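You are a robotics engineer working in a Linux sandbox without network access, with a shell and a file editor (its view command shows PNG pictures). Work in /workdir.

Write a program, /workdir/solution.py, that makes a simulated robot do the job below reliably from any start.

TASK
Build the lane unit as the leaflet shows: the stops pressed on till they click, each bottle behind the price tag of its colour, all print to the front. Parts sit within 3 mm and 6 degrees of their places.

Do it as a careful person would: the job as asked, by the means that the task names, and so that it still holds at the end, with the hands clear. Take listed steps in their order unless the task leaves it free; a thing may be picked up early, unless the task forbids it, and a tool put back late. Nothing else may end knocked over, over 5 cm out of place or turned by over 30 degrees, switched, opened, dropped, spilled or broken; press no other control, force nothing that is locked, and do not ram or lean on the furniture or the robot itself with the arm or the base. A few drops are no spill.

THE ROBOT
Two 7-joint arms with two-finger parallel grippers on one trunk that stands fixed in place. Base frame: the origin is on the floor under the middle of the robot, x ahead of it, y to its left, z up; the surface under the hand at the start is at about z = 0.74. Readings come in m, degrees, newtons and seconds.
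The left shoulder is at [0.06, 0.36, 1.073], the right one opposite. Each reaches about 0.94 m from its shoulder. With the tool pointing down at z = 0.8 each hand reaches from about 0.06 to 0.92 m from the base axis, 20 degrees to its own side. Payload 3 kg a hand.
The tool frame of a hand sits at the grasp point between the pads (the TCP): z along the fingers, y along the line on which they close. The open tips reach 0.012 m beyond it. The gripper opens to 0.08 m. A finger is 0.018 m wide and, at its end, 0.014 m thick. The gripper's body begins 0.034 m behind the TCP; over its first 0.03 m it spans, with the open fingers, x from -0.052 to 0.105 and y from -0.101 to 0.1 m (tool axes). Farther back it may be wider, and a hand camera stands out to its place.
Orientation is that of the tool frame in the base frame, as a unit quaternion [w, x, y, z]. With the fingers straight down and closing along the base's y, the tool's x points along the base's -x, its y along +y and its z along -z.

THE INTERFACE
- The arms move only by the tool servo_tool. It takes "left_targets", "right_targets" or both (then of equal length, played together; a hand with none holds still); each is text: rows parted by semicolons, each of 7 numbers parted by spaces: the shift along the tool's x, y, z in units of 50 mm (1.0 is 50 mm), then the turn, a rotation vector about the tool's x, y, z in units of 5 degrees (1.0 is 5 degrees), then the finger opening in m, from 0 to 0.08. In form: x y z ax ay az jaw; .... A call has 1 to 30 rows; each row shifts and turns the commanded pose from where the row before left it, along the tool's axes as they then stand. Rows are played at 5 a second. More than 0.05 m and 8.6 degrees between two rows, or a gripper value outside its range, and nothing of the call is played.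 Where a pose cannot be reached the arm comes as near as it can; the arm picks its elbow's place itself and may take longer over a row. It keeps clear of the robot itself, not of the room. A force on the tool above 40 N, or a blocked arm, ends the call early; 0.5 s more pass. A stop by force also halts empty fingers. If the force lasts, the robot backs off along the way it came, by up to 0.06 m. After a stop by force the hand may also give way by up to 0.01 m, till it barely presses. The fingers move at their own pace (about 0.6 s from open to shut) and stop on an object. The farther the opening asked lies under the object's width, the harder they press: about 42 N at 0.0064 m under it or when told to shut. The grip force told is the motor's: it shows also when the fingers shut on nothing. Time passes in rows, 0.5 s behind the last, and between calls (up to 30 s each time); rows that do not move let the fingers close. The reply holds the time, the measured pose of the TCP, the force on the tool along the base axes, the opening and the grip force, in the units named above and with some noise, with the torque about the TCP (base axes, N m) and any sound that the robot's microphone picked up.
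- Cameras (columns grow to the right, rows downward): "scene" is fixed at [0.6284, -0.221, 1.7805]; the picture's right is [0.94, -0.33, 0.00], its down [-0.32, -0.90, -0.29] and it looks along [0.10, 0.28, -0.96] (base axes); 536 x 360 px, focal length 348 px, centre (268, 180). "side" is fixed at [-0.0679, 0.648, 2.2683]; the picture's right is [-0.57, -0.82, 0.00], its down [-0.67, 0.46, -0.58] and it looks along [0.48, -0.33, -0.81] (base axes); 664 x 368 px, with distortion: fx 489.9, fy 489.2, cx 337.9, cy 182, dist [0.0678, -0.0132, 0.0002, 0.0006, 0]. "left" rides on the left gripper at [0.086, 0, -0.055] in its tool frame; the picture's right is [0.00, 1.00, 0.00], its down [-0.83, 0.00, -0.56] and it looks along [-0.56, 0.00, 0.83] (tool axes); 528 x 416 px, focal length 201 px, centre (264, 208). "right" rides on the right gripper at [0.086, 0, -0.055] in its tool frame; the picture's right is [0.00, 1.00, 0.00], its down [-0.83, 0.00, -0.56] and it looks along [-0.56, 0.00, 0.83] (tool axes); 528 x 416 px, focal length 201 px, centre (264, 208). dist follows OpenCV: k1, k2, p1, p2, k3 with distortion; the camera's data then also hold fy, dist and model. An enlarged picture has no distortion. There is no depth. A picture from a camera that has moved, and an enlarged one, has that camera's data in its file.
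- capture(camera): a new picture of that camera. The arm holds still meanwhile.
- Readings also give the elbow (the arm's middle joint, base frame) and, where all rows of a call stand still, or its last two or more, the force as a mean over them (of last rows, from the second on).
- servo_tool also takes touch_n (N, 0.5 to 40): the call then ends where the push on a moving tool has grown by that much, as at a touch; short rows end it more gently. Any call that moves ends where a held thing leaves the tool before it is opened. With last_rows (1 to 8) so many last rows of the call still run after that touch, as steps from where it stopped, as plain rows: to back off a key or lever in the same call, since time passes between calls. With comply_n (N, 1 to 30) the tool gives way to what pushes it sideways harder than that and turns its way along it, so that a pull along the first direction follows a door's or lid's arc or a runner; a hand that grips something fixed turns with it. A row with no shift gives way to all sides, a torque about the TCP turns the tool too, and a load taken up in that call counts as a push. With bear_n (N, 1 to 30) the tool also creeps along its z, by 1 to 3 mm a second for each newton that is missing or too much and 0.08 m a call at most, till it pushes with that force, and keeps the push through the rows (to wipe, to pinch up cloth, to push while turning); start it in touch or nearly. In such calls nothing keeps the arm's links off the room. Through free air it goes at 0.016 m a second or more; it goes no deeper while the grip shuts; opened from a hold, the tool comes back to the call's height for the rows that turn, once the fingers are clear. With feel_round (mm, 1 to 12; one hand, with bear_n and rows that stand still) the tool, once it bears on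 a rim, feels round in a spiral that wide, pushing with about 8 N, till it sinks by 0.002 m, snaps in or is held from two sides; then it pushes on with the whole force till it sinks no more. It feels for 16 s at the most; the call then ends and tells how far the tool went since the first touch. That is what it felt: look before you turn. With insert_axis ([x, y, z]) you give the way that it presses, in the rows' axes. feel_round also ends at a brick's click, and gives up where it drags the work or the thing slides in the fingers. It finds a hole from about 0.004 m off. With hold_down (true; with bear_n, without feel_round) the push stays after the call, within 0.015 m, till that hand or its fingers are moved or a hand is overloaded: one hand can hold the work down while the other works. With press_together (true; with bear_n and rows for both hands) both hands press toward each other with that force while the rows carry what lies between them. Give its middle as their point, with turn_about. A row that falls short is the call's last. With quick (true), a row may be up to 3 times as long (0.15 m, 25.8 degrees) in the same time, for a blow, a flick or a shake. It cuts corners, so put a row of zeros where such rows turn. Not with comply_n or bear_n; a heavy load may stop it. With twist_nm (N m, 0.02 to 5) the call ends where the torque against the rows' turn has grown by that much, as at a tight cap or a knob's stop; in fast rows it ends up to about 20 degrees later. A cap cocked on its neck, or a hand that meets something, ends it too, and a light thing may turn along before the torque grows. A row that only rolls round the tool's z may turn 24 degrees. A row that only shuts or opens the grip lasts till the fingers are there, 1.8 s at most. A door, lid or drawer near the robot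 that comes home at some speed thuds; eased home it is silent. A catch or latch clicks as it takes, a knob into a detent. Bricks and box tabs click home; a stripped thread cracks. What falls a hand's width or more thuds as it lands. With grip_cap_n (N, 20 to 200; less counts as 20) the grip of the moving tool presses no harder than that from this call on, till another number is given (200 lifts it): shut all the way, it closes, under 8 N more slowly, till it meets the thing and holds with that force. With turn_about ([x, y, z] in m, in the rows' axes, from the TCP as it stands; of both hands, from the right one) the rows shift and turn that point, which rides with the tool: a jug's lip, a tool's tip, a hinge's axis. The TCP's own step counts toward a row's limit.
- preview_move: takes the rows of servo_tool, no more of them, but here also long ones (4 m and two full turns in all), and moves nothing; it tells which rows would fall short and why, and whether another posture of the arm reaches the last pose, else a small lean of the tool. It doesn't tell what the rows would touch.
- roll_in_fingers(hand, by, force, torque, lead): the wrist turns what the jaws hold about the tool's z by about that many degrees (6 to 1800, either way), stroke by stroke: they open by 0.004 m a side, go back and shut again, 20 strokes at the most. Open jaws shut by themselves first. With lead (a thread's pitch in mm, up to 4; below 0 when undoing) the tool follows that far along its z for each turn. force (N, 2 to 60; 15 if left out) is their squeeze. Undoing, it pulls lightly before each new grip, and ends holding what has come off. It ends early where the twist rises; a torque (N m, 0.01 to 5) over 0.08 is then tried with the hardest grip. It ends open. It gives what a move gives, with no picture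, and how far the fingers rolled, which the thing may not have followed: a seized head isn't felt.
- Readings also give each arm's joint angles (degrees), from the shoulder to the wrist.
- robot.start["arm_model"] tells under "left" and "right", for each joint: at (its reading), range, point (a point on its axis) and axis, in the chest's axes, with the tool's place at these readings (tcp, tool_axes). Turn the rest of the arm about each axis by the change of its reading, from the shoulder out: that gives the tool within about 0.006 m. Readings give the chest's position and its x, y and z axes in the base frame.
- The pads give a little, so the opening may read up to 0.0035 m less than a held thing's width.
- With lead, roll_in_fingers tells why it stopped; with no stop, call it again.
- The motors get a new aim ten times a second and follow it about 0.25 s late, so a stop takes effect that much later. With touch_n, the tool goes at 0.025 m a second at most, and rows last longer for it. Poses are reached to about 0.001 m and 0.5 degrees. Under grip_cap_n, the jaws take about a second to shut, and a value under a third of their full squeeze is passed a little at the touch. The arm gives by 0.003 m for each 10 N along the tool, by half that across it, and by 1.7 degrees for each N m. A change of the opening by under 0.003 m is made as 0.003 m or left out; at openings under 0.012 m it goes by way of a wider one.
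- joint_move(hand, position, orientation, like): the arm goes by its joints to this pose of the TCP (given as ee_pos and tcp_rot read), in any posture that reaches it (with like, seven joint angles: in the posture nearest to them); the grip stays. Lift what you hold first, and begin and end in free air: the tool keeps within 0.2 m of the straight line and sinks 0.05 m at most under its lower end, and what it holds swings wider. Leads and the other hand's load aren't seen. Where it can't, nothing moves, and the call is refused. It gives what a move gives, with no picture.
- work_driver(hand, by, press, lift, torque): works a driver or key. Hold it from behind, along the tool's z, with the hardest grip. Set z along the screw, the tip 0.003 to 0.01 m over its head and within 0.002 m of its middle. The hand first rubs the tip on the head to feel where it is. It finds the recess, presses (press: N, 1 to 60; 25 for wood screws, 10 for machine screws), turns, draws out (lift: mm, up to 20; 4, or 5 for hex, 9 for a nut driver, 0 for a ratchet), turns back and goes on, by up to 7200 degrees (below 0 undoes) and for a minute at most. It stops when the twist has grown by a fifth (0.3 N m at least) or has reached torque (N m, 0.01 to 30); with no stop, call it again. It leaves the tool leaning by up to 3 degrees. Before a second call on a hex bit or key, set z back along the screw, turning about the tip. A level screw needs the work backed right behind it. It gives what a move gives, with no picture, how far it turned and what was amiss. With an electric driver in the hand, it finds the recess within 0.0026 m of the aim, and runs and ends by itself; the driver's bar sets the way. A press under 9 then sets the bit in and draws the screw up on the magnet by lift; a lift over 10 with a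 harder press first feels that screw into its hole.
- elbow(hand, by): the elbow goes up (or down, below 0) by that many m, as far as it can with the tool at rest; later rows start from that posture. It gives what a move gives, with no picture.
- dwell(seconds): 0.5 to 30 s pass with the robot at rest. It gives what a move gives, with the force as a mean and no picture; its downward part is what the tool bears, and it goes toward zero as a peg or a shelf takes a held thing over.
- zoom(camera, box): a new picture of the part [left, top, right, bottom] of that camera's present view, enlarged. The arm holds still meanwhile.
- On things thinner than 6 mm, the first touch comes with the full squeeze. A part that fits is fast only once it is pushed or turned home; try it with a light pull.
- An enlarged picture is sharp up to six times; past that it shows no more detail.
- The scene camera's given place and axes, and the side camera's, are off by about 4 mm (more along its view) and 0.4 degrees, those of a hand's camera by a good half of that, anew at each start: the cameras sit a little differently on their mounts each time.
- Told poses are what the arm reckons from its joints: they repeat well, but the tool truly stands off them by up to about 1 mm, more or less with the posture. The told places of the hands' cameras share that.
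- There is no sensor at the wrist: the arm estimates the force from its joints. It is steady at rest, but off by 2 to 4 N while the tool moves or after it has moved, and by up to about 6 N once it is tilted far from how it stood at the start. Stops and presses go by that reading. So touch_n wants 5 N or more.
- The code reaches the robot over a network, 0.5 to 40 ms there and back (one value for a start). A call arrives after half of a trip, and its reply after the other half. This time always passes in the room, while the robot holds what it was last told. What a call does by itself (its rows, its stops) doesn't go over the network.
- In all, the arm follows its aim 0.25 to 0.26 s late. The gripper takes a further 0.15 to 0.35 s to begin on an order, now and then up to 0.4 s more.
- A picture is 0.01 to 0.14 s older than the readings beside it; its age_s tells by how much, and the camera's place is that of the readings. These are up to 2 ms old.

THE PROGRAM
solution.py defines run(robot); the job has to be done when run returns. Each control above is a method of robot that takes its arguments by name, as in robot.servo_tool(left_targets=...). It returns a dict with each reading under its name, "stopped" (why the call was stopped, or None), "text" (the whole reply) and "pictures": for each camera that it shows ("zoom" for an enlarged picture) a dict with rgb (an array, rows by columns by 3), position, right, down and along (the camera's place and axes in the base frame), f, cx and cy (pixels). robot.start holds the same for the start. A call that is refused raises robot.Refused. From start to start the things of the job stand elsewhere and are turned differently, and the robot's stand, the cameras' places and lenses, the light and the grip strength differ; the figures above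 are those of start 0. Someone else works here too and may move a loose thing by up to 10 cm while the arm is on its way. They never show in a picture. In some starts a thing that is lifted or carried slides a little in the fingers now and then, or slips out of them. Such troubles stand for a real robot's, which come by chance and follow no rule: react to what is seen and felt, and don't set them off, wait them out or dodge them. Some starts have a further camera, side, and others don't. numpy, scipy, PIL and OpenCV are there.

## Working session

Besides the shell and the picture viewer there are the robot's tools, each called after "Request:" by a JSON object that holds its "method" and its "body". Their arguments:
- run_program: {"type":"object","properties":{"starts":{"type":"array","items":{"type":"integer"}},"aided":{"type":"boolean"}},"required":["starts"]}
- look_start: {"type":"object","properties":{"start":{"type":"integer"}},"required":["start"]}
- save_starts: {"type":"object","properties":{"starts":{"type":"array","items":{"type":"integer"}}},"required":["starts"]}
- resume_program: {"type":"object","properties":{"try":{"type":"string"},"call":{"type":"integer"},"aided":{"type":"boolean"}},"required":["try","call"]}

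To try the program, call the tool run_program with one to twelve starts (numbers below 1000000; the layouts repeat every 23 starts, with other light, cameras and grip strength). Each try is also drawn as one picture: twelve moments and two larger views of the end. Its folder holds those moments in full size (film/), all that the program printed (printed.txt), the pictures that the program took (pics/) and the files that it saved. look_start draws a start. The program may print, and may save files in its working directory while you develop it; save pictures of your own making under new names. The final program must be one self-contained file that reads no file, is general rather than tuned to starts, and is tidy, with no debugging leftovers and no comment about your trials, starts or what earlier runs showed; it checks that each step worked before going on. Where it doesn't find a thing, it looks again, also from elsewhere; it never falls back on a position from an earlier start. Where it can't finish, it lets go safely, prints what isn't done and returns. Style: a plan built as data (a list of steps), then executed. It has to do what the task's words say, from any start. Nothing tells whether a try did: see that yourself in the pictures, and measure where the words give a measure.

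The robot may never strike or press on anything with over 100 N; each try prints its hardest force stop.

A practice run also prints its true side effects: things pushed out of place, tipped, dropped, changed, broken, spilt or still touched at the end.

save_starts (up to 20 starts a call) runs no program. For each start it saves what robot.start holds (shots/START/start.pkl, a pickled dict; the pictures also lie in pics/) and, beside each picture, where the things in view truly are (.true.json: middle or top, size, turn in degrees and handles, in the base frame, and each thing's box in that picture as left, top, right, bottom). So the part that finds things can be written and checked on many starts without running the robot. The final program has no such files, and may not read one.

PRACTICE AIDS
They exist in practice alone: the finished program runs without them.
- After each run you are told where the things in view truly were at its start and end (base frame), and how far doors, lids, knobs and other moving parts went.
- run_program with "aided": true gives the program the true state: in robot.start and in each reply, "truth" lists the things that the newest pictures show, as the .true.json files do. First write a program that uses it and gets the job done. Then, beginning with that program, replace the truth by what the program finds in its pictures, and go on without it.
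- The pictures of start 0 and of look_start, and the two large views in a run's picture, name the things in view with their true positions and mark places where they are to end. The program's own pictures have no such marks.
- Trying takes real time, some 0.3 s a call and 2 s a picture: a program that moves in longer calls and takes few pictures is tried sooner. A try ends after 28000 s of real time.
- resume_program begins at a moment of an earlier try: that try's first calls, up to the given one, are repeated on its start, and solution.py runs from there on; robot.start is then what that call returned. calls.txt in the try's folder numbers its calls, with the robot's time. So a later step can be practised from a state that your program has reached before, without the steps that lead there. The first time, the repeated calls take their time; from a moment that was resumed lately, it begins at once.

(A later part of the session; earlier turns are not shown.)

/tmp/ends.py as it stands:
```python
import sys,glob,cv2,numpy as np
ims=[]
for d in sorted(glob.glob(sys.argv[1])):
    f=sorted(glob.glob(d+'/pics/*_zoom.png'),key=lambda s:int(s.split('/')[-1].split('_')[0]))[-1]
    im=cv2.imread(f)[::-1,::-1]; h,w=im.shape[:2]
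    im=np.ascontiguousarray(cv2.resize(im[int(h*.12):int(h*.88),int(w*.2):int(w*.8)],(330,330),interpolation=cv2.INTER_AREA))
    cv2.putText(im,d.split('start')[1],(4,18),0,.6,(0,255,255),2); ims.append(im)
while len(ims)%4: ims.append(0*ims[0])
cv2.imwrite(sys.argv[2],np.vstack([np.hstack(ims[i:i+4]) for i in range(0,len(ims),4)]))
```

Request:
{"method": "run_program", "body": {"starts": [243,244,245,246,247,248,249,250,251,252,253,260]}}

```text
start 243: the program ran to its end; ended at 1074 s after 728 calls; force stops 0; side effects: none; picture: runs/055_start243/film.png
truly, at the start (base frame, m): lane divider middle [0.665, 0.387, 0.77], turned -90.0 degrees; lane divider middle [0.665, 0.342, 0.77], turned -90.0 degrees; lane divider middle [0.665, 0.297, 0.77], turned -90.0 degrees; lane divider middle [0.665, 0.252, 0.77], turned -90.0 degrees; front fence middle [0.802, 0.33, 0.764], turned -90.0 degrees; back board middle [0.868, 0.33, 0.821], turned -90.0 degrees; price tag middle [0.745, -0.31, 0.763], turned -90.0 degrees; small shampoo bottle middle [0.935, -0.203, 0.791], turned -65.0 degrees; price tag middle [0.745, -0.16, 0.763], turned -90.0 degrees; small conditioner bottle middle [0.808, -0.306, 0.791], turned -132.0 degrees; price tag middle [0.745, -0.235, 0.763], turned -90.0 degrees; small conditioner bottle middle [0.832, -0.106, 0.791], turned -115.0 degrees; lane stop middle [0.603, -0.083, 0.755], turned -43.0 degrees; lane stop middle [0.629, -0.211, 0.77], turned -100.0 degrees; lane stop middle [0.634, -0.313, 0.755], turned -170.0 degrees; lane unit base middle [0.765, 0.05, 0.755], turned -90.0 degrees
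truly, at the end (base frame, m): lane divider middle [0.778, 0.078, 0.778], turned -90.0 degrees; lane divider middle [0.778, 0.133, 0.778], turned -90.0 degrees; lane divider middle [0.778, -0.034, 0.778], turned -90.0 degrees; lane divider middle [0.778, 0.022, 0.778], turned -90.0 degrees; front fence middle [0.724, 0.05, 0.772], turned -90.0 degrees; back board middle [0.832, 0.049, 0.829], turned -90.0 degrees; price tag middle [0.698, 0.105, 0.771], turned -90.0 degrees; small shampoo bottle middle [0.743, 0.106, 0.805], turned -90.0 degrees; price tag middle [0.698, 0.05, 0.771], turned -90.0 degrees; small conditioner bottle middle [0.745, 0.05, 0.805], turned -91.0 degrees; price tag middle [0.698, -0.007, 0.771], turned -90.0 degrees; small conditioner bottle middle [0.745, -0.007, 0.805], turned -90.0 degrees; lane stop middle [0.774, 0.106, 0.784], turned -90.0 degrees; lane stop middle [0.774, -0.006, 0.784], turned -91.0 degrees; lane stop middle [0.774, 0.05, 0.784], turned -89.0 degrees
left stop: the part slipped out of the fingers
middle stop: the part slipped out of the fingers
middle stop: the part slipped out of the fingers
The lane unit is built.

start 244: the program ran to its end; ended at 861 s after 654 calls; force stops 0; side effects: none; picture: runs/055_start244/film.png
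truly, at the start (base frame, m): lane divider middle [0.665, 0.387, 0.77], turned -90.0 degrees; lane divider middle [0.665, 0.342, 0.77], turned -90.0 degrees; lane divider middle [0.665, 0.297, 0.77], turned -90.0 degrees; lane divider middle [0.665, 0.252, 0.77], turned -90.0 degrees; front fence middle [0.802, 0.33, 0.764], turned -90.0 degrees; back board middle [0.868, 0.33, 0.821], turned -90.0 degrees; price tag middle [0.745, -0.31, 0.763], turned -90.0 degrees; small shampoo bottle middle [0.941, -0.152, 0.791], turned 48.0 degrees; price tag middle [0.745, -0.16, 0.763], turned -90.0 degrees; small conditioner bottle middle [0.844, -0.234, 0.791], turned -118.0 degrees; price tag middle [0.745, -0.235, 0.763], turned -90.0 degrees; small conditioner bottle middle [0.793, -0.211, 0.791], turned -87.0 degrees; lane stop middle [0.592, -0.116, 0.77], turned -52.0 degrees; lane stop middle [0.69, -0.128, 0.77], turned -88.0 degrees; lane stop middle [0.599, -0.237, 0.77], turned -91.0 degrees; lane unit base middle [0.765, 0.05, 0.755], turned -90.0 degrees
truly, at the end (base frame, m): lane divider middle [0.778, 0.078, 0.778], turned -90.0 degrees; lane divider middle [0.778, 0.133, 0.778], turned -90.0 degrees; lane divider middle [0.778, -0.034, 0.778], turned -90.0 degrees; lane divider middle [0.778, 0.022, 0.778], turned -90.0 degrees; front fence middle [0.724, 0.05, 0.772], turned -90.0 degrees; back board middle [0.832, 0.05, 0.829], turned -90.0 degrees; price tag middle [0.698, 0.105, 0.771], turned -90.0 degrees; small shampoo bottle middle [0.745, 0.106, 0.805], turned -90.0 degrees; price tag middle [0.698, 0.05, 0.771], turned -90.0 degrees; small conditioner bottle middle [0.744, 0.05, 0.805], turned -90.0 degrees; price tag middle [0.698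, -0.006, 0.771], turned -90.0 degrees; small conditioner bottle middle [0.744, -0.006, 0.805], turned -91.0 degrees; lane stop middle [0.774, -0.006, 0.784], turned -91.0 degrees; lane stop middle [0.774, 0.106, 0.784], turned -90.0 degrees; lane stop middle [0.774, 0.05, 0.784], turned -90.0 degrees
The lane unit is built.

start 245: the program ran to its end; ended at 862 s after 583 calls; force stops 0; side effects: none; picture: runs/055_start245/film.png
truly, at the start (base frame, m): lane divider middle [0.665, 0.337, 0.77], turned -90.0 degrees; lane divider middle [0.665, 0.292, 0.77], turned -90.0 degrees; lane divider middle [0.665, 0.247, 0.77], turned -90.0 degrees; lane divider middle [0.665, 0.202, 0.77], turned -90.0 degrees; front fence middle [0.802, 0.28, 0.764], turned -90.0 degrees; back board middle [0.868, 0.28, 0.821], turned -90.0 degrees; price tag middle [0.745, -0.36, 0.763], turned -90.0 degrees; small shampoo bottle middle [0.931, -0.266, 0.791], turned -69.0 degrees; price tag middle [0.745, -0.21, 0.763], turned -90.0 degrees; small conditioner bottle middle [0.955, -0.354, 0.791], turned -52.0 degrees; price tag middle [0.745, -0.285, 0.763], turned -90.0 degrees; small conditioner bottle middle [0.814, -0.226, 0.791], turned -85.0 degrees; lane stop middle [0.616, -0.161, 0.77], turned -94.0 degrees; lane stop middle [0.679, -0.225, 0.77], turned -63.0 degrees; lane stop middle [0.598, -0.241, 0.755], turned -148.0 degrees; lane unit base middle [0.765, 0.0, 0.755], turned -90.0 degrees
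truly, at the end (base frame, m): lane divider middle [0.775, 0.084, 0.778], turned -89.0 degrees; lane divider middle [0.777, -0.084, 0.778], turned -89.0 degrees; lane divider middle [0.775, 0.028, 0.778], turned -89.0 degrees; lane divider middle [0.776, -0.028, 0.778], turned -89.0 degrees; front fence middle [0.721, -0.001, 0.772], turned -89.0 degrees; back board middle [0.83, 0.001, 0.829], turned -89.0 degrees; price tag middle [0.695, 0.055, 0.771], turned -89.0 degrees; small shampoo bottle middle [0.741, 0.055, 0.805], turned -89.0 degrees; price tag middle [0.696, -0.001, 0.771], turned -90.0 degrees; small conditioner bottle middle [0.743, 0.0, 0.805], turned -90.0 degrees; price tag middle [0.696, -0.057, 0.771], turned -89.0 degrees; small conditioner bottle middle [0.743, -0.057, 0.805], turned -90.0 degrees; lane stop middle [0.771, 0.0, 0.784], turned -90.0 degrees; lane stop middle [0.772, -0.056, 0.784], turned -90.0 degrees; lane stop middle [0.771, 0.056, 0.784], turned -89.0 degrees
The lane unit is built.

start 246: the program ran to its end; ended at 857 s after 604 calls; force stops 0; side effects: none; picture: runs/055_start246/film.png
truly, at the start (base frame, m): lane divider middle [0.665, 0.387, 0.77], turned -90.0 degrees; lane divider middle [0.665, 0.342, 0.77], turned -90.0 degrees; lane divider middle [0.665, 0.297, 0.77], turned -90.0 degrees; lane divider middle [0.665, 0.252, 0.77], turned -90.0 degrees; front fence middle [0.802, 0.33, 0.764], turned -90.0 degrees; back board middle [0.868, 0.33, 0.821], turned -90.0 degrees; price tag middle [0.745, -0.31, 0.763], turned -90.0 degrees; small shampoo bottle middle [0.84, -0.219, 0.791], turned -110.0 degrees; price tag middle [0.745, -0.16, 0.763], turned -90.0 degrees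; small conditioner bottle middle [0.865, -0.286, 0.791], turned -114.0 degrees; price tag middle [0.745, -0.235, 0.763], turned -90.0 degrees; small conditioner bottle middle [0.83, -0.093, 0.791], turned -82.0 degrees; lane stop middle [0.651, -0.12, 0.755], turned -69.0 degrees; lane stop middle [0.608, -0.19, 0.77], turned -93.0 degrees; lane stop middle [0.646, -0.337, 0.755], turned 118.0 degrees; lane unit base middle [0.765, 0.05, 0.755], turned -90.0 degrees
truly, at the end (base frame, m): lane divider middle [0.778, 0.077, 0.778], turned -90.0 degrees; lane divider middle [0.778, 0.133, 0.778], turned -90.0 degrees; lane divider middle [0.777, -0.035, 0.778], turned -90.0 degrees; lane divider middle [0.778, 0.021, 0.778], turned -90.0 degrees; front fence middle [0.723, 0.049, 0.772], turned -90.0 degrees; back board middle [0.831, 0.049, 0.829], turned -90.0 degrees; price tag middle [0.697, 0.105, 0.771], turned -89.0 degrees; small shampoo bottle middle [0.744, 0.106, 0.805], turned -91.0 degrees; price tag middle [0.697, 0.049, 0.771], turned -90.0 degrees; small conditioner bottle middle [0.744, 0.049, 0.805], turned -91.0 degrees; price tag middle [0.697, -0.007, 0.771], turned -90.0 degrees; small conditioner bottle middle [0.743, -0.006, 0.805], turned -91.0 degrees; lane stop middle [0.773, 0.105, 0.784], turned -90.0 degrees; lane stop middle [0.773, -0.007, 0.784], turned -90.0 degrees; lane stop middle [0.773, 0.049, 0.784], turned -90.0 degrees
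The lane unit is built.

start 247: the program ran to its end; ended at 757 s after 526 calls; force stops 0; side effects: none; picture: runs/055_start247/film.png
truly, at the start (base frame, m): lane divider middle [0.665, 0.438, 0.77], turned -90.0 degrees; lane divider middle [0.665, 0.393, 0.77], turned -90.0 degrees; lane divider middle [0.665, 0.347, 0.77], turned -90.0 degrees; lane divider middle [0.665, 0.302, 0.77], turned -90.0 degrees; front fence middle [0.802, 0.38, 0.764], turned -90.0 degrees; back board middle [0.868, 0.38, 0.821], turned -90.0 degrees; price tag middle [0.745, -0.26, 0.763], turned -90.0 degrees; small shampoo bottle middle [0.923, -0.149, 0.791], turned -60.0 degrees; price tag middle [0.745, -0.11, 0.763], turned -90.0 degrees; small conditioner bottle middle [0.848, -0.307, 0.791], turned -78.0 degrees; price tag middle [0.745, -0.185, 0.763], turned -90.0 degrees; small conditioner bottle middle [0.816, -0.133, 0.791], turned 18.0 degrees; lane stop middle [0.587, 0.008, 0.77], turned -106.0 degrees; lane stop middle [0.679, -0.069, 0.77], turned -125.0 degrees; lane stop middle [0.62, -0.206, 0.77], turned -91.0 degrees; lane unit base middle [0.765, 0.1, 0.755], turned -90.0 degrees
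truly, at the end (base frame, m): lane divider middle [0.778, 0.016, 0.778], turned -89.0 degrees; lane divider middle [0.778, 0.128, 0.778], turned -90.0 degrees; lane divider middle [0.777, 0.184, 0.778], turned -89.0 degrees; lane divider middle [0.778, 0.072, 0.778], turned -90.0 degrees; front fence middle [0.724, 0.1, 0.772], turned -90.0 degrees; back board middle [0.833, 0.1, 0.829], turned -90.0 degrees; price tag middle [0.698, 0.156, 0.771], turned -90.0 degrees; small shampoo bottle middle [0.745, 0.156, 0.805], turned -89.0 degrees; price tag middle [0.698, 0.1, 0.771], turned -90.0 degrees; small conditioner bottle middle [0.744, 0.1, 0.805], turned -90.0 degrees; price tag middle [0.698, 0.043, 0.771], turned -90.0 degrees; small conditioner bottle middle [0.743, 0.044, 0.805], turned -92.0 degrees; lane stop middle [0.773, 0.156, 0.784], turned -89.0 degrees; lane stop middle [0.774, 0.044, 0.784], turned -90.0 degrees; lane stop middle [0.774, 0.1, 0.784], turned -90.0 degrees
The lane unit is built.

start 248: the program ran to its end; ended at 3354 s after 1838 calls; force stops 0; side effects: none; picture: runs/055_start248/film.png
truly, at the start (base frame, m): lane divider middle [0.665, 0.437, 0.77], turned -90.0 degrees; lane divider middle [0.665, 0.392, 0.77], turned -90.0 degrees; lane divider middle [0.665, 0.347, 0.77], turned -90.0 degrees; lane divider middle [0.665, 0.302, 0.77], turned -90.0 degrees; front fence middle [0.802, 0.38, 0.764], turned -90.0 degrees; back board middle [0.868, 0.38, 0.821], turned -90.0 degrees; price tag middle [0.745, -0.26, 0.763], turned -90.0 degrees; small shampoo bottle middle [0.812, -0.171, 0.791], turned -80.0 degrees; price tag middle [0.745, -0.11, 0.763], turned -90.0 degrees; small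 conditioner bottle middle [0.838, -0.291, 0.791], turned 5.0 degrees; price tag middle [0.745, -0.185, 0.763], turned -90.0 degrees; small conditioner bottle middle [0.828, -0.081, 0.791], turned -95.0 degrees; lane stop middle [0.684, -0.06, 0.77], turned -78.0 degrees; lane stop middle [0.694, -0.197, 0.77], turned -93.0 degrees; lane stop middle [0.616, -0.264, 0.755], turned -70.0 degrees; lane unit base middle [0.765, 0.1, 0.755], turned -90.0 degrees
truly, at the end (base frame, m): lane divider middle [0.778, 0.015, 0.778], turned -90.0 degrees; lane divider middle [0.778, 0.13, 0.778], turned -90.0 degrees; lane divider middle [0.778, 0.182, 0.778], turned -90.0 degrees; lane divider middle [0.778, 0.071, 0.778], turned -90.0 degrees; front fence middle [0.724, 0.1, 0.772], turned -90.0 degrees; back board middle [0.832, 0.099, 0.829], turned -90.0 degrees; price tag middle [0.698, 0.155, 0.771], turned -90.0 degrees; small shampoo bottle middle [0.743, 0.156, 0.805], turned -90.0 degrees; price tag middle [0.698, 0.1, 0.771], turned -90.0 degrees; small conditioner bottle middle [0.743, 0.099, 0.805], turned -87.0 degrees; price tag middle [0.698, 0.044, 0.771], turned -90.0 degrees; small conditioner bottle middle [0.744, 0.045, 0.805], turned -91.0 degrees; lane stop middle [0.774, 0.156, 0.784], turned -89.0 degrees; lane stop middle [0.774, 0.1, 0.784], turned -90.0 degrees; lane stop middle [0.774, 0.044, 0.784], turned -90.0 degrees
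right stop: the part slipped out of the fingers
middle stop: the part slipped out of the fingers
yellow tag: the part slipped out of the fingers
yellow tag: the part slipped out of the fingers
back board: the part slipped out of the fingers
back board: the part cannot be brought to its place
back board: the part cannot be brought to its place
back board: the part cannot be brought to its place
left divider: no grasp suits the part
The lane unit is built.

start 249: the program ran to its end; ended at 917 s after 631 calls; force stops 0; side effects: none; picture: runs/055_start249/film.png
truly, at the start (base frame, m): lane divider middle [0.665, 0.437, 0.77], turned -90.0 degrees; lane divider middle [0.665, 0.392, 0.77], turned -90.0 degrees; lane divider middle [0.665, 0.347, 0.77], turned -90.0 degrees; lane divider middle [0.665, 0.302, 0.77], turned -90.0 degrees; front fence middle [0.802, 0.38, 0.764], turned -90.0 degrees; back board middle [0.868, 0.38, 0.821], turned -90.0 degrees; price tag middle [0.745, -0.26, 0.763], turned -90.0 degrees; small shampoo bottle middle [0.951, -0.171, 0.791], turned -96.0 degrees; price tag middle [0.745, -0.11, 0.763], turned -90.0 degrees; small conditioner bottle middle [0.828, -0.304, 0.791], turned -148.0 degrees; price tag middle [0.745, -0.185, 0.763], turned -90.0 degrees; small conditioner bottle middle [0.886, -0.137, 0.791], turned -66.0 degrees; lane stop middle [0.601, -0.009, 0.77], turned -74.0 degrees; lane stop middle [0.663, -0.157, 0.77], turned -104.0 degrees; lane stop middle [0.618, -0.28, 0.755], turned -35.0 degrees; lane unit base middle [0.765, 0.1, 0.755], turned -90.0 degrees
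truly, at the end (base frame, m): lane divider middle [0.778, 0.015, 0.778], turned -90.0 degrees; lane divider middle [0.778, 0.127, 0.778], turned -90.0 degrees; lane divider middle [0.778, 0.184, 0.778], turned -90.0 degrees; lane divider middle [0.779, 0.071, 0.778], turned -90.0 degrees; front fence middle [0.724, 0.099, 0.772], turned -90.0 degrees; back board middle [0.833, 0.1, 0.829], turned -90.0 degrees; price tag middle [0.699, 0.155, 0.771], turned -90.0 degrees; small shampoo bottle middle [0.744, 0.155, 0.805], turned -90.0 degrees; price tag middle [0.698, 0.1, 0.771], turned -91.0 degrees; small conditioner bottle middle [0.744, 0.1, 0.805], turned -90.0 degrees; price tag middle [0.698, 0.044, 0.771], turned -90.0 degrees; small conditioner bottle middle [0.744, 0.043, 0.805], turned -91.0 degrees; lane stop middle [0.774, 0.1, 0.784], turned -90.0 degrees; lane stop middle [0.774, 0.044, 0.784], turned -91.0 degrees; lane stop middle [0.774, 0.156, 0.784], turned -90.0 degrees
left stop: the part slipped out of the fingers
green tag: the part does not sit in its place
The lane unit is built.

start 250: the program ran to its end; ended at 874 s after 611 calls; force stops 0; side effects: none; picture: runs/055_start250/film.png
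truly, at the start (base frame, m): lane divider middle [0.665, 0.437, 0.77], turned -90.0 degrees; lane divider middle [0.665, 0.392, 0.77], turned -90.0 degrees; lane divider middle [0.665, 0.347, 0.77], turned -90.0 degrees; lane divider middle [0.665, 0.302, 0.77], turned -90.0 degrees; front fence middle [0.802, 0.38, 0.764], turned -90.0 degrees; back board middle [0.868, 0.38, 0.821], turned -90.0 degrees; price tag middle [0.745, -0.26, 0.763], turned -90.0 degrees; small shampoo bottle middle [0.806, -0.191, 0.791], turned -82.0 degrees; price tag middle [0.745, -0.11, 0.763], turned -90.0 degrees; small conditioner bottle middle [0.849, -0.291, 0.791], turned -48.0 degrees; price tag middle [0.745, -0.185, 0.763], turned -90.0 degrees; small conditioner bottle middle [0.809, -0.111, 0.791], turned -90.0 degrees; lane stop middle [0.616, 0.016, 0.755], turned -124.0 degrees; lane stop middle [0.649, -0.166, 0.77], turned -116.0 degrees; lane stop middle [0.685, -0.309, 0.77], turned -83.0 degrees; lane unit base middle [0.765, 0.1, 0.755], turned -90.0 degrees
truly, at the end (base frame, m): lane divider middle [0.776, 0.016, 0.778], turned -90.0 degrees; lane divider middle [0.778, 0.127, 0.778], turned -90.0 degrees; lane divider middle [0.778, 0.183, 0.778], turned -90.0 degrees; lane divider middle [0.777, 0.072, 0.778], turned -90.0 degrees; front fence middle [0.723, 0.1, 0.772], turned -90.0 degrees; back board middle [0.831, 0.099, 0.829], turned -90.0 degrees; price tag middle [0.698, 0.156, 0.771], turned -90.0 degrees; small shampoo bottle middle [0.744, 0.154, 0.805], turned -90.0 degrees; price tag middle [0.697, 0.1, 0.771], turned -90.0 degrees; small conditioner bottle middle [0.744, 0.101, 0.805], turned -92.0 degrees; price tag middle [0.697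, 0.044, 0.771], turned -90.0 degrees; small conditioner bottle middle [0.742, 0.046, 0.805], turned -91.0 degrees; lane stop middle [0.773, 0.155, 0.784], turned -89.0 degrees; lane stop middle [0.772, 0.043, 0.784], turned -91.0 degrees; lane stop middle [0.773, 0.099, 0.784], turned -91.0 degrees
The lane unit is built.

start 251: the program ran to its end; ended at 824 s after 586 calls; force stops 0; side effects: none; picture: runs/055_start251/film.png
truly, at the start (base frame, m): lane divider middle [0.665, 0.387, 0.77], turned -90.0 degrees; lane divider middle [0.665, 0.342, 0.77], turned -90.0 degrees; lane divider middle [0.665, 0.297, 0.77], turned -90.0 degrees; lane divider middle [0.665, 0.252, 0.77], turned -90.0 degrees; front fence middle [0.802, 0.33, 0.764], turned -90.0 degrees; back board middle [0.868, 0.33, 0.821], turned -90.0 degrees; price tag middle [0.745, -0.31, 0.763], turned -90.0 degrees; small shampoo bottle middle [0.843, -0.249, 0.791], turned -79.0 degrees; price tag middle [0.745, -0.16, 0.763], turned -90.0 degrees; small conditioner bottle middle [0.905, -0.261, 0.791], turned 161.0 degrees; price tag middle [0.745, -0.235, 0.763], turned -90.0 degrees; small conditioner bottle middle [0.824, -0.145, 0.791], turned 70.0 degrees; lane stop middle [0.658, -0.171, 0.77], turned -61.0 degrees; lane stop middle [0.675, -0.242, 0.77], turned -133.0 degrees; lane stop middle [0.606, -0.236, 0.77], turned -50.0 degrees; lane unit base middle [0.765, 0.05, 0.755], turned -90.0 degrees
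truly, at the end (base frame, m): lane divider middle [0.778, 0.078, 0.778], turned -90.0 degrees; lane divider middle [0.778, 0.134, 0.778], turned -90.0 degrees; lane divider middle [0.778, -0.034, 0.778], turned -90.0 degrees; lane divider middle [0.778, 0.022, 0.778], turned -90.0 degrees; front fence middle [0.724, 0.049, 0.772], turned -90.0 degrees; back board middle [0.832, 0.049, 0.829], turned -90.0 degrees; price tag middle [0.698, 0.106, 0.771], turned -90.0 degrees; small shampoo bottle middle [0.745, 0.106, 0.805], turned -90.0 degrees; price tag middle [0.698, 0.05, 0.771], turned -90.0 degrees; small conditioner bottle middle [0.745, 0.049, 0.805], turned -90.0 degrees; price tag middle [0.698, -0.006, 0.771], turned -90.0 degrees; small conditioner bottle middle [0.744, -0.007, 0.805], turned -91.0 degrees; lane stop middle [0.774, 0.106, 0.784], turned -90.0 degrees; lane stop middle [0.774, 0.05, 0.784], turned -90.0 degrees; lane stop middle [0.774, -0.006, 0.784], turned -91.0 degrees
orange bottle: the part does not sit in its place
The lane unit is built.

start 252: the program ran to its end; ended at 807 s after 572 calls; force stops 0; side effects: none; picture: runs/055_start252/film.png
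truly, at the start (base frame, m): lane divider middle [0.665, 0.387, 0.77], turned -90.0 degrees; lane divider middle [0.665, 0.342, 0.77], turned -90.0 degrees; lane divider middle [0.665, 0.297, 0.77], turned -90.0 degrees; lane divider middle [0.665, 0.252, 0.77], turned -90.0 degrees; front fence middle [0.802, 0.33, 0.764], turned -90.0 degrees; back board middle [0.868, 0.33, 0.821], turned -90.0 degrees; price tag middle [0.745, -0.31, 0.763], turned -90.0 degrees; small shampoo bottle middle [0.81, -0.232, 0.791], turned -32.0 degrees; price tag middle [0.745, -0.16, 0.763], turned -90.0 degrees; small conditioner bottle middle [0.817, -0.312, 0.791], turned -86.0 degrees; price tag middle [0.745, -0.235, 0.763], turned -90.0 degrees; small conditioner bottle middle [0.797, -0.125, 0.791], turned -52.0 degrees; lane stop middle [0.636, -0.126, 0.77], turned -80.0 degrees; lane stop middle [0.624, -0.208, 0.77], turned -119.0 degrees; lane stop middle [0.677, -0.27, 0.77], turned -73.0 degrees; lane unit base middle [0.765, 0.05, 0.755], turned -90.0 degrees
truly, at the end (base frame, m): lane divider middle [0.778, 0.077, 0.778], turned -90.0 degrees; lane divider middle [0.778, 0.134, 0.778], turned -90.0 degrees; lane divider middle [0.778, -0.034, 0.778], turned -90.0 degrees; lane divider middle [0.778, 0.022, 0.778], turned -90.0 degrees; front fence middle [0.724, 0.05, 0.772], turned -90.0 degrees; back board middle [0.832, 0.05, 0.829], turned -90.0 degrees; price tag middle [0.698, 0.106, 0.771], turned -90.0 degrees; small shampoo bottle middle [0.745, 0.106, 0.805], turned -90.0 degrees; price tag middle [0.698, 0.05, 0.771], turned -90.0 degrees; small conditioner bottle middle [0.745, 0.049, 0.805], turned -91.0 degrees; price tag middle [0.698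, -0.006, 0.771], turned -90.0 degrees; small conditioner bottle middle [0.745, -0.007, 0.805], turned -91.0 degrees; lane stop middle [0.774, 0.106, 0.784], turned -90.0 degrees; lane stop middle [0.774, 0.05, 0.784], turned -90.0 degrees; lane stop middle [0.774, -0.006, 0.784], turned -91.0 degrees
yellow tag: the part slipped out of the fingers
The lane unit is built.

start 253: the program ran to its end; ended at 851 s after 606 calls; force stops 0; side effects: none; picture: runs/055_start253/film.png
truly, at the start (base frame, m): lane divider middle [0.665, 0.438, 0.77], turned -90.0 degrees; lane divider middle [0.665, 0.393, 0.77], turned -90.0 degrees; lane divider middle [0.665, 0.347, 0.77], turned -90.0 degrees; lane divider middle [0.665, 0.302, 0.77], turned -90.0 degrees; front fence middle [0.802, 0.38, 0.764], turned -90.0 degrees; back board middle [0.868, 0.38, 0.821], turned -90.0 degrees; price tag middle [0.745, -0.26, 0.763], turned -90.0 degrees; small shampoo bottle middle [0.838, -0.194, 0.791], turned -56.0 degrees; price tag middle [0.745, -0.11, 0.763], turned -90.0 degrees; small conditioner bottle middle [0.943, -0.192, 0.791], turned -132.0 degrees; price tag middle [0.745, -0.185, 0.763], turned -90.0 degrees; small conditioner bottle middle [0.819, -0.079, 0.791], turned -99.0 degrees; lane stop middle [0.644, -0.043, 0.77], turned -66.0 degrees; lane stop middle [0.682, -0.169, 0.77], turned -70.0 degrees; lane stop middle [0.632, -0.291, 0.77], turned -66.0 degrees; lane unit base middle [0.765, 0.1, 0.755], turned -90.0 degrees
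truly, at the end (base frame, m): lane divider middle [0.779, 0.014, 0.778], turned -89.0 degrees; lane divider middle [0.777, 0.126, 0.778], turned -90.0 degrees; lane divider middle [0.776, 0.182, 0.778], turned -89.0 degrees; lane divider middle [0.777, 0.07, 0.778], turned -89.0 degrees; front fence middle [0.723, 0.097, 0.772], turned -89.0 degrees; back board middle [0.831, 0.099, 0.829], turned -89.0 degrees; price tag middle [0.697, 0.153, 0.771], turned -89.0 degrees; small shampoo bottle middle [0.743, 0.153, 0.805], turned -90.0 degrees; price tag middle [0.698, 0.097, 0.771], turned -90.0 degrees; small conditioner bottle middle [0.744, 0.096, 0.805], turned -89.0 degrees; price tag middle [0.698, 0.041, 0.771], turned -89.0 degrees; small conditioner bottle middle [0.745, 0.042, 0.805], turned -90.0 degrees; lane stop middle [0.772, 0.154, 0.784], turned -89.0 degrees; lane stop middle [0.774, 0.042, 0.784], turned -89.0 degrees; lane stop middle [0.773, 0.098, 0.784], turned -90.0 degrees
The lane unit is built.

start 260: the program ran to its end; ended at 725 s after 540 calls; force stops 0; side effects: none; picture: runs/055_start260/film.png
truly, at the start (base frame, m): lane divider middle [0.665, 0.387, 0.77], turned -90.0 degrees; lane divider middle [0.665, 0.342, 0.77], turned -90.0 degrees; lane divider middle [0.665, 0.297, 0.77], turned -90.0 degrees; lane divider middle [0.665, 0.252, 0.77], turned -90.0 degrees; front fence middle [0.802, 0.33, 0.764], turned -90.0 degrees; back board middle [0.868, 0.33, 0.821], turned -90.0 degrees; price tag middle [0.745, -0.31, 0.763], turned -90.0 degrees; small shampoo bottle middle [0.859, -0.247, 0.791], turned -114.0 degrees; price tag middle [0.745, -0.16, 0.763], turned -90.0 degrees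; small conditioner bottle middle [0.909, -0.341, 0.791], turned -132.0 degrees; price tag middle [0.745, -0.235, 0.763], turned -90.0 degrees; small conditioner bottle middle [0.903, -0.114, 0.791], turned -51.0 degrees; lane stop middle [0.623, -0.168, 0.77], turned -103.0 degrees; lane stop middle [0.656, -0.238, 0.77], turned -122.0 degrees; lane stop middle [0.63, -0.317, 0.755], turned 35.0 degrees; lane unit base middle [0.765, 0.05, 0.755], turned -90.0 degrees
truly, at the end (base frame, m): lane divider middle [0.778, 0.078, 0.778], turned -90.0 degrees; lane divider middle [0.778, 0.133, 0.778], turned -90.0 degrees; lane divider middle [0.778, -0.034, 0.778], turned -90.0 degrees; lane divider middle [0.778, 0.022, 0.778], turned -90.0 degrees; front fence middle [0.724, 0.05, 0.772], turned -90.0 degrees; back board middle [0.833, 0.049, 0.829], turned -90.0 degrees; price tag middle [0.698, 0.105, 0.771], turned -90.0 degrees; small shampoo bottle middle [0.743, 0.104, 0.805], turned -91.0 degrees; price tag middle [0.698, 0.05, 0.771], turned -90.0 degrees; small conditioner bottle middle [0.744, 0.05, 0.805], turned -91.0 degrees; price tag middle [0.698, -0.006, 0.771], turned -90.0 degrees; small conditioner bottle middle [0.743, -0.007, 0.805], turned -91.0 degrees; lane stop middle [0.774, -0.006, 0.784], turned -91.0 degrees; lane stop middle [0.774, 0.05, 0.784], turned -90.0 degrees; lane stop middle [0.774, 0.106, 0.784], turned -90.0 degrees
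The lane unit is built.
```

```bash
cd /workdir; cmp solution.py dev/final_v3.py && echo same; python3 /tmp/ends.py 'runs/055_*' /tmp/ends055.png; ls runs/055_start248 runs/055_start248/film; ls runs/055_start248/pics | wc -l; grep -n -E "UPRIGHT|SLOT_LEAN" src/*.py; sed -n 1,203p src/b_parts.py | grep -n -i -E "divider|slot" 
```

```text
same
runs/055_start248:
calls.txt
film
film.png
pics
printed.txt
solution.py

runs/055_start248/film:
00_0s.png
01_69s.png
02_196s.png
03_310s.png
04_482s.png
05_742s.png
06_1136s.png
07_1405s.png
08_1742s.png
09_2150s.png
10_2938s.png
11_3354s.png
702
src/d_scene.py:5:UPRIGHT = 3.5                # a part that leans more is set upright, if the fingers can get at it
src/d_scene.py:6:SLOT_LEAN = 8.0              # a slot lets a plate lean by nearly 6 degrees, and the pictures may add 2
src/d_scene.py:263:    def sits(self, part, pictures, lean=UPRIGHT):
src/f_plan.py:294:        if best and best.price < DETOUR + 15 or "starts" in source and in_place(thing, goal.pose, SLOT_LEAN):
src/g_cell.py:397:            if thing.kind is not STOP and not held and in_place(thing, goal.pose, UPRIGHT if move else SLOT_LEAN):
src/h_steps.py:47:    for lean in (UPRIGHT, UPRIGHT, SLOT_LEAN):
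src/h_steps.py:65:                    cell.inspect(UPRIGHT)
10:SLOTS = {"left": 84.0, "middle left": 28.0, "middle right": -28.0, "right": -84.0}
25:    for y, side in product(SLOTS.values(), (-4, 4)):
93:DIVIDER = Kind(Shape([Solid([(0, -48), (0, 48), (48, 48), (48, -14), (22, -48)], -2, 2, axis=1, radius=0.5)]),
```

View /tmp/ends055.png

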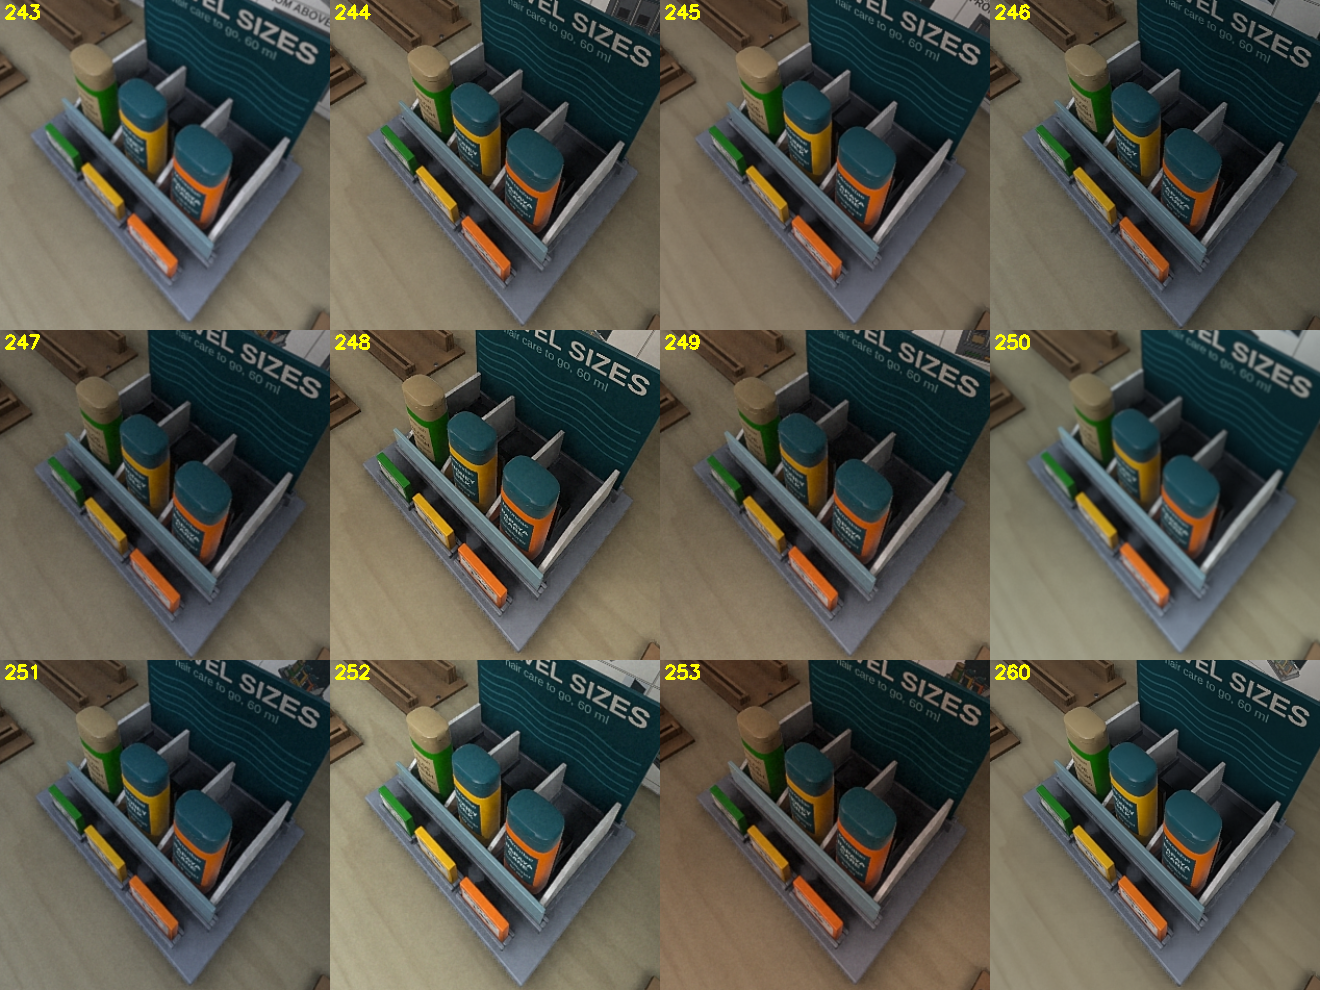

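View /workdir/runs/055_start248/film.png

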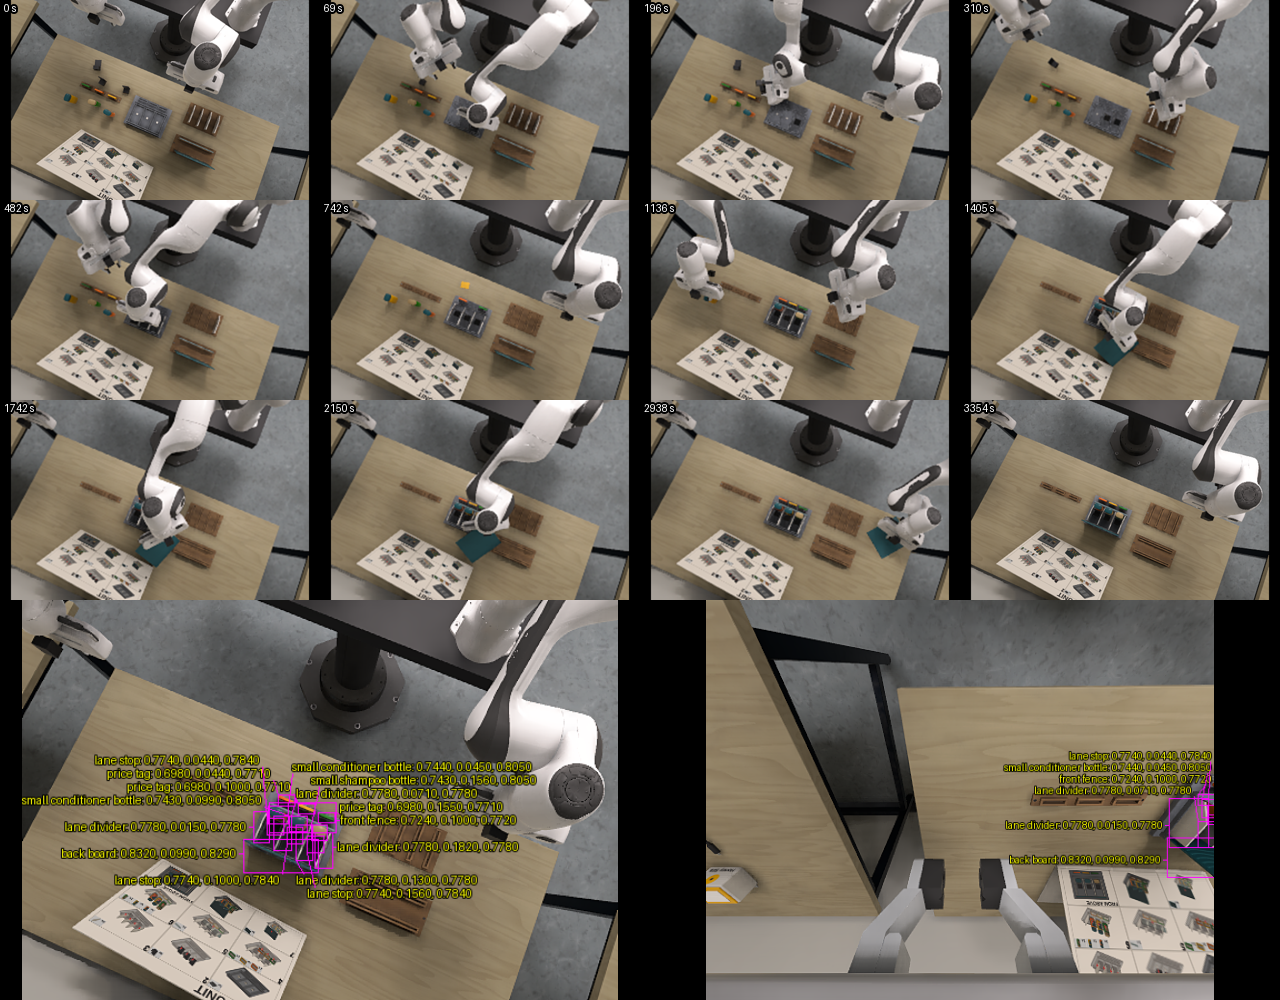

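```bash
cd /workdir && D="runs/047_* runs/048_* runs/055_*"; for d in $D; do cmp -s $d/solution.py solution.py || echo "differs $d"; done
echo "slips: $(for d in $D; do cat $d/printed.txt; done | grep -c slipped) in $(for d in $D; do grep -l slipped $d/printed.txt; done | wc -l) tries"
for d in $D; do cat $d/printed.txt; done | sed 's/^[^:]*: //' | sort | uniq -c
sed -n 18,34p src/b_parts.py; sed -n 93,95p src/b_parts.py
grep -h -E "sits divider.*TRUTH" runs/*/log.txt | grep -o -E "tilt [0-9.]+" | sort | uniq -c | sort -k3 -n | tail -8
python3 - <<'E'
import numpy as np
for off in (1.5,2,2.5): print(off,'mm at 24 mm height ->',round(np.degrees(np.arctan(off/24)),1),'deg')
E
python3 -m py_compile solution.py && echo compiles
```

```text
slips: 26 in 13 tries
     36 The lane unit is built.
      1 no grasp suits the part
      3 the part cannot be brought to its place
      9 the part does not sit in its place
     26 the part slipped out of the fingers


def base_shape():
    solids = [box(-70, 70, -95, 95, 0, 1.1), box(-79, 79, -105, 105, 1.1, FLOOR, 1.0),
              *pocket(-41, 0, 5, 181, FLOOR, 24), *pocket(67.5, 0, 5, 181, FLOOR, 30)]
    for y in LANES.values():
        solids += [*pocket(-67, y, 8, 45, FLOOR, 22), box(5.6, 15.6, y - 5, y + 5, FLOOR, 22.5, 1.7)]
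    for y, side in product(SLOTS.values(), (-4, 4)):
        solids.append(box(-35.5, 62, y + side - 1.5, y + side + 1.5, FLOOR, 24, 0.55))
    return Shape(solids, spacing=5)


def label_borders(front, low, high):
    """The borders of a label that runs along these points of a front face, from right to left."""
    pieces = [(p, q, unit(np.cross(Z, q - p))) for p, q in zip(front, front[1:])]
    borders = [(p + z * Z, q + z * Z, face, inward) for p, q, face in pieces for z, inward in ((low, Z), (high, -Z))]
    for end, inner, face in (pieces[0], (pieces[-1][1], pieces[-1][0], pieces[-1][2])):
DIVIDER = Kind(Shape([Solid([(0, -48), (0, 48), (48, 48), (48, -14), (22, -48)], -2, 2, axis=1, radius=0.5)]),
               (1, 0, 2),
               (Grip(Y, 4, [(x, 0, z) for x in (0, 12, 24, 36) for z in (38, 43)] + [(-29, 0, 28), (-33, 0, 26)]),
    236 tilt 0
     32 tilt 1
      1 tilt 3
      1 tilt 4
      1 tilt 5
      4 tilt 6
1.5 mm at 24 mm height -> 3.6 deg
2 mm at 24 mm height -> 4.8 deg
2.5 mm at 24 mm height -> 5.9 deg
compiles
```

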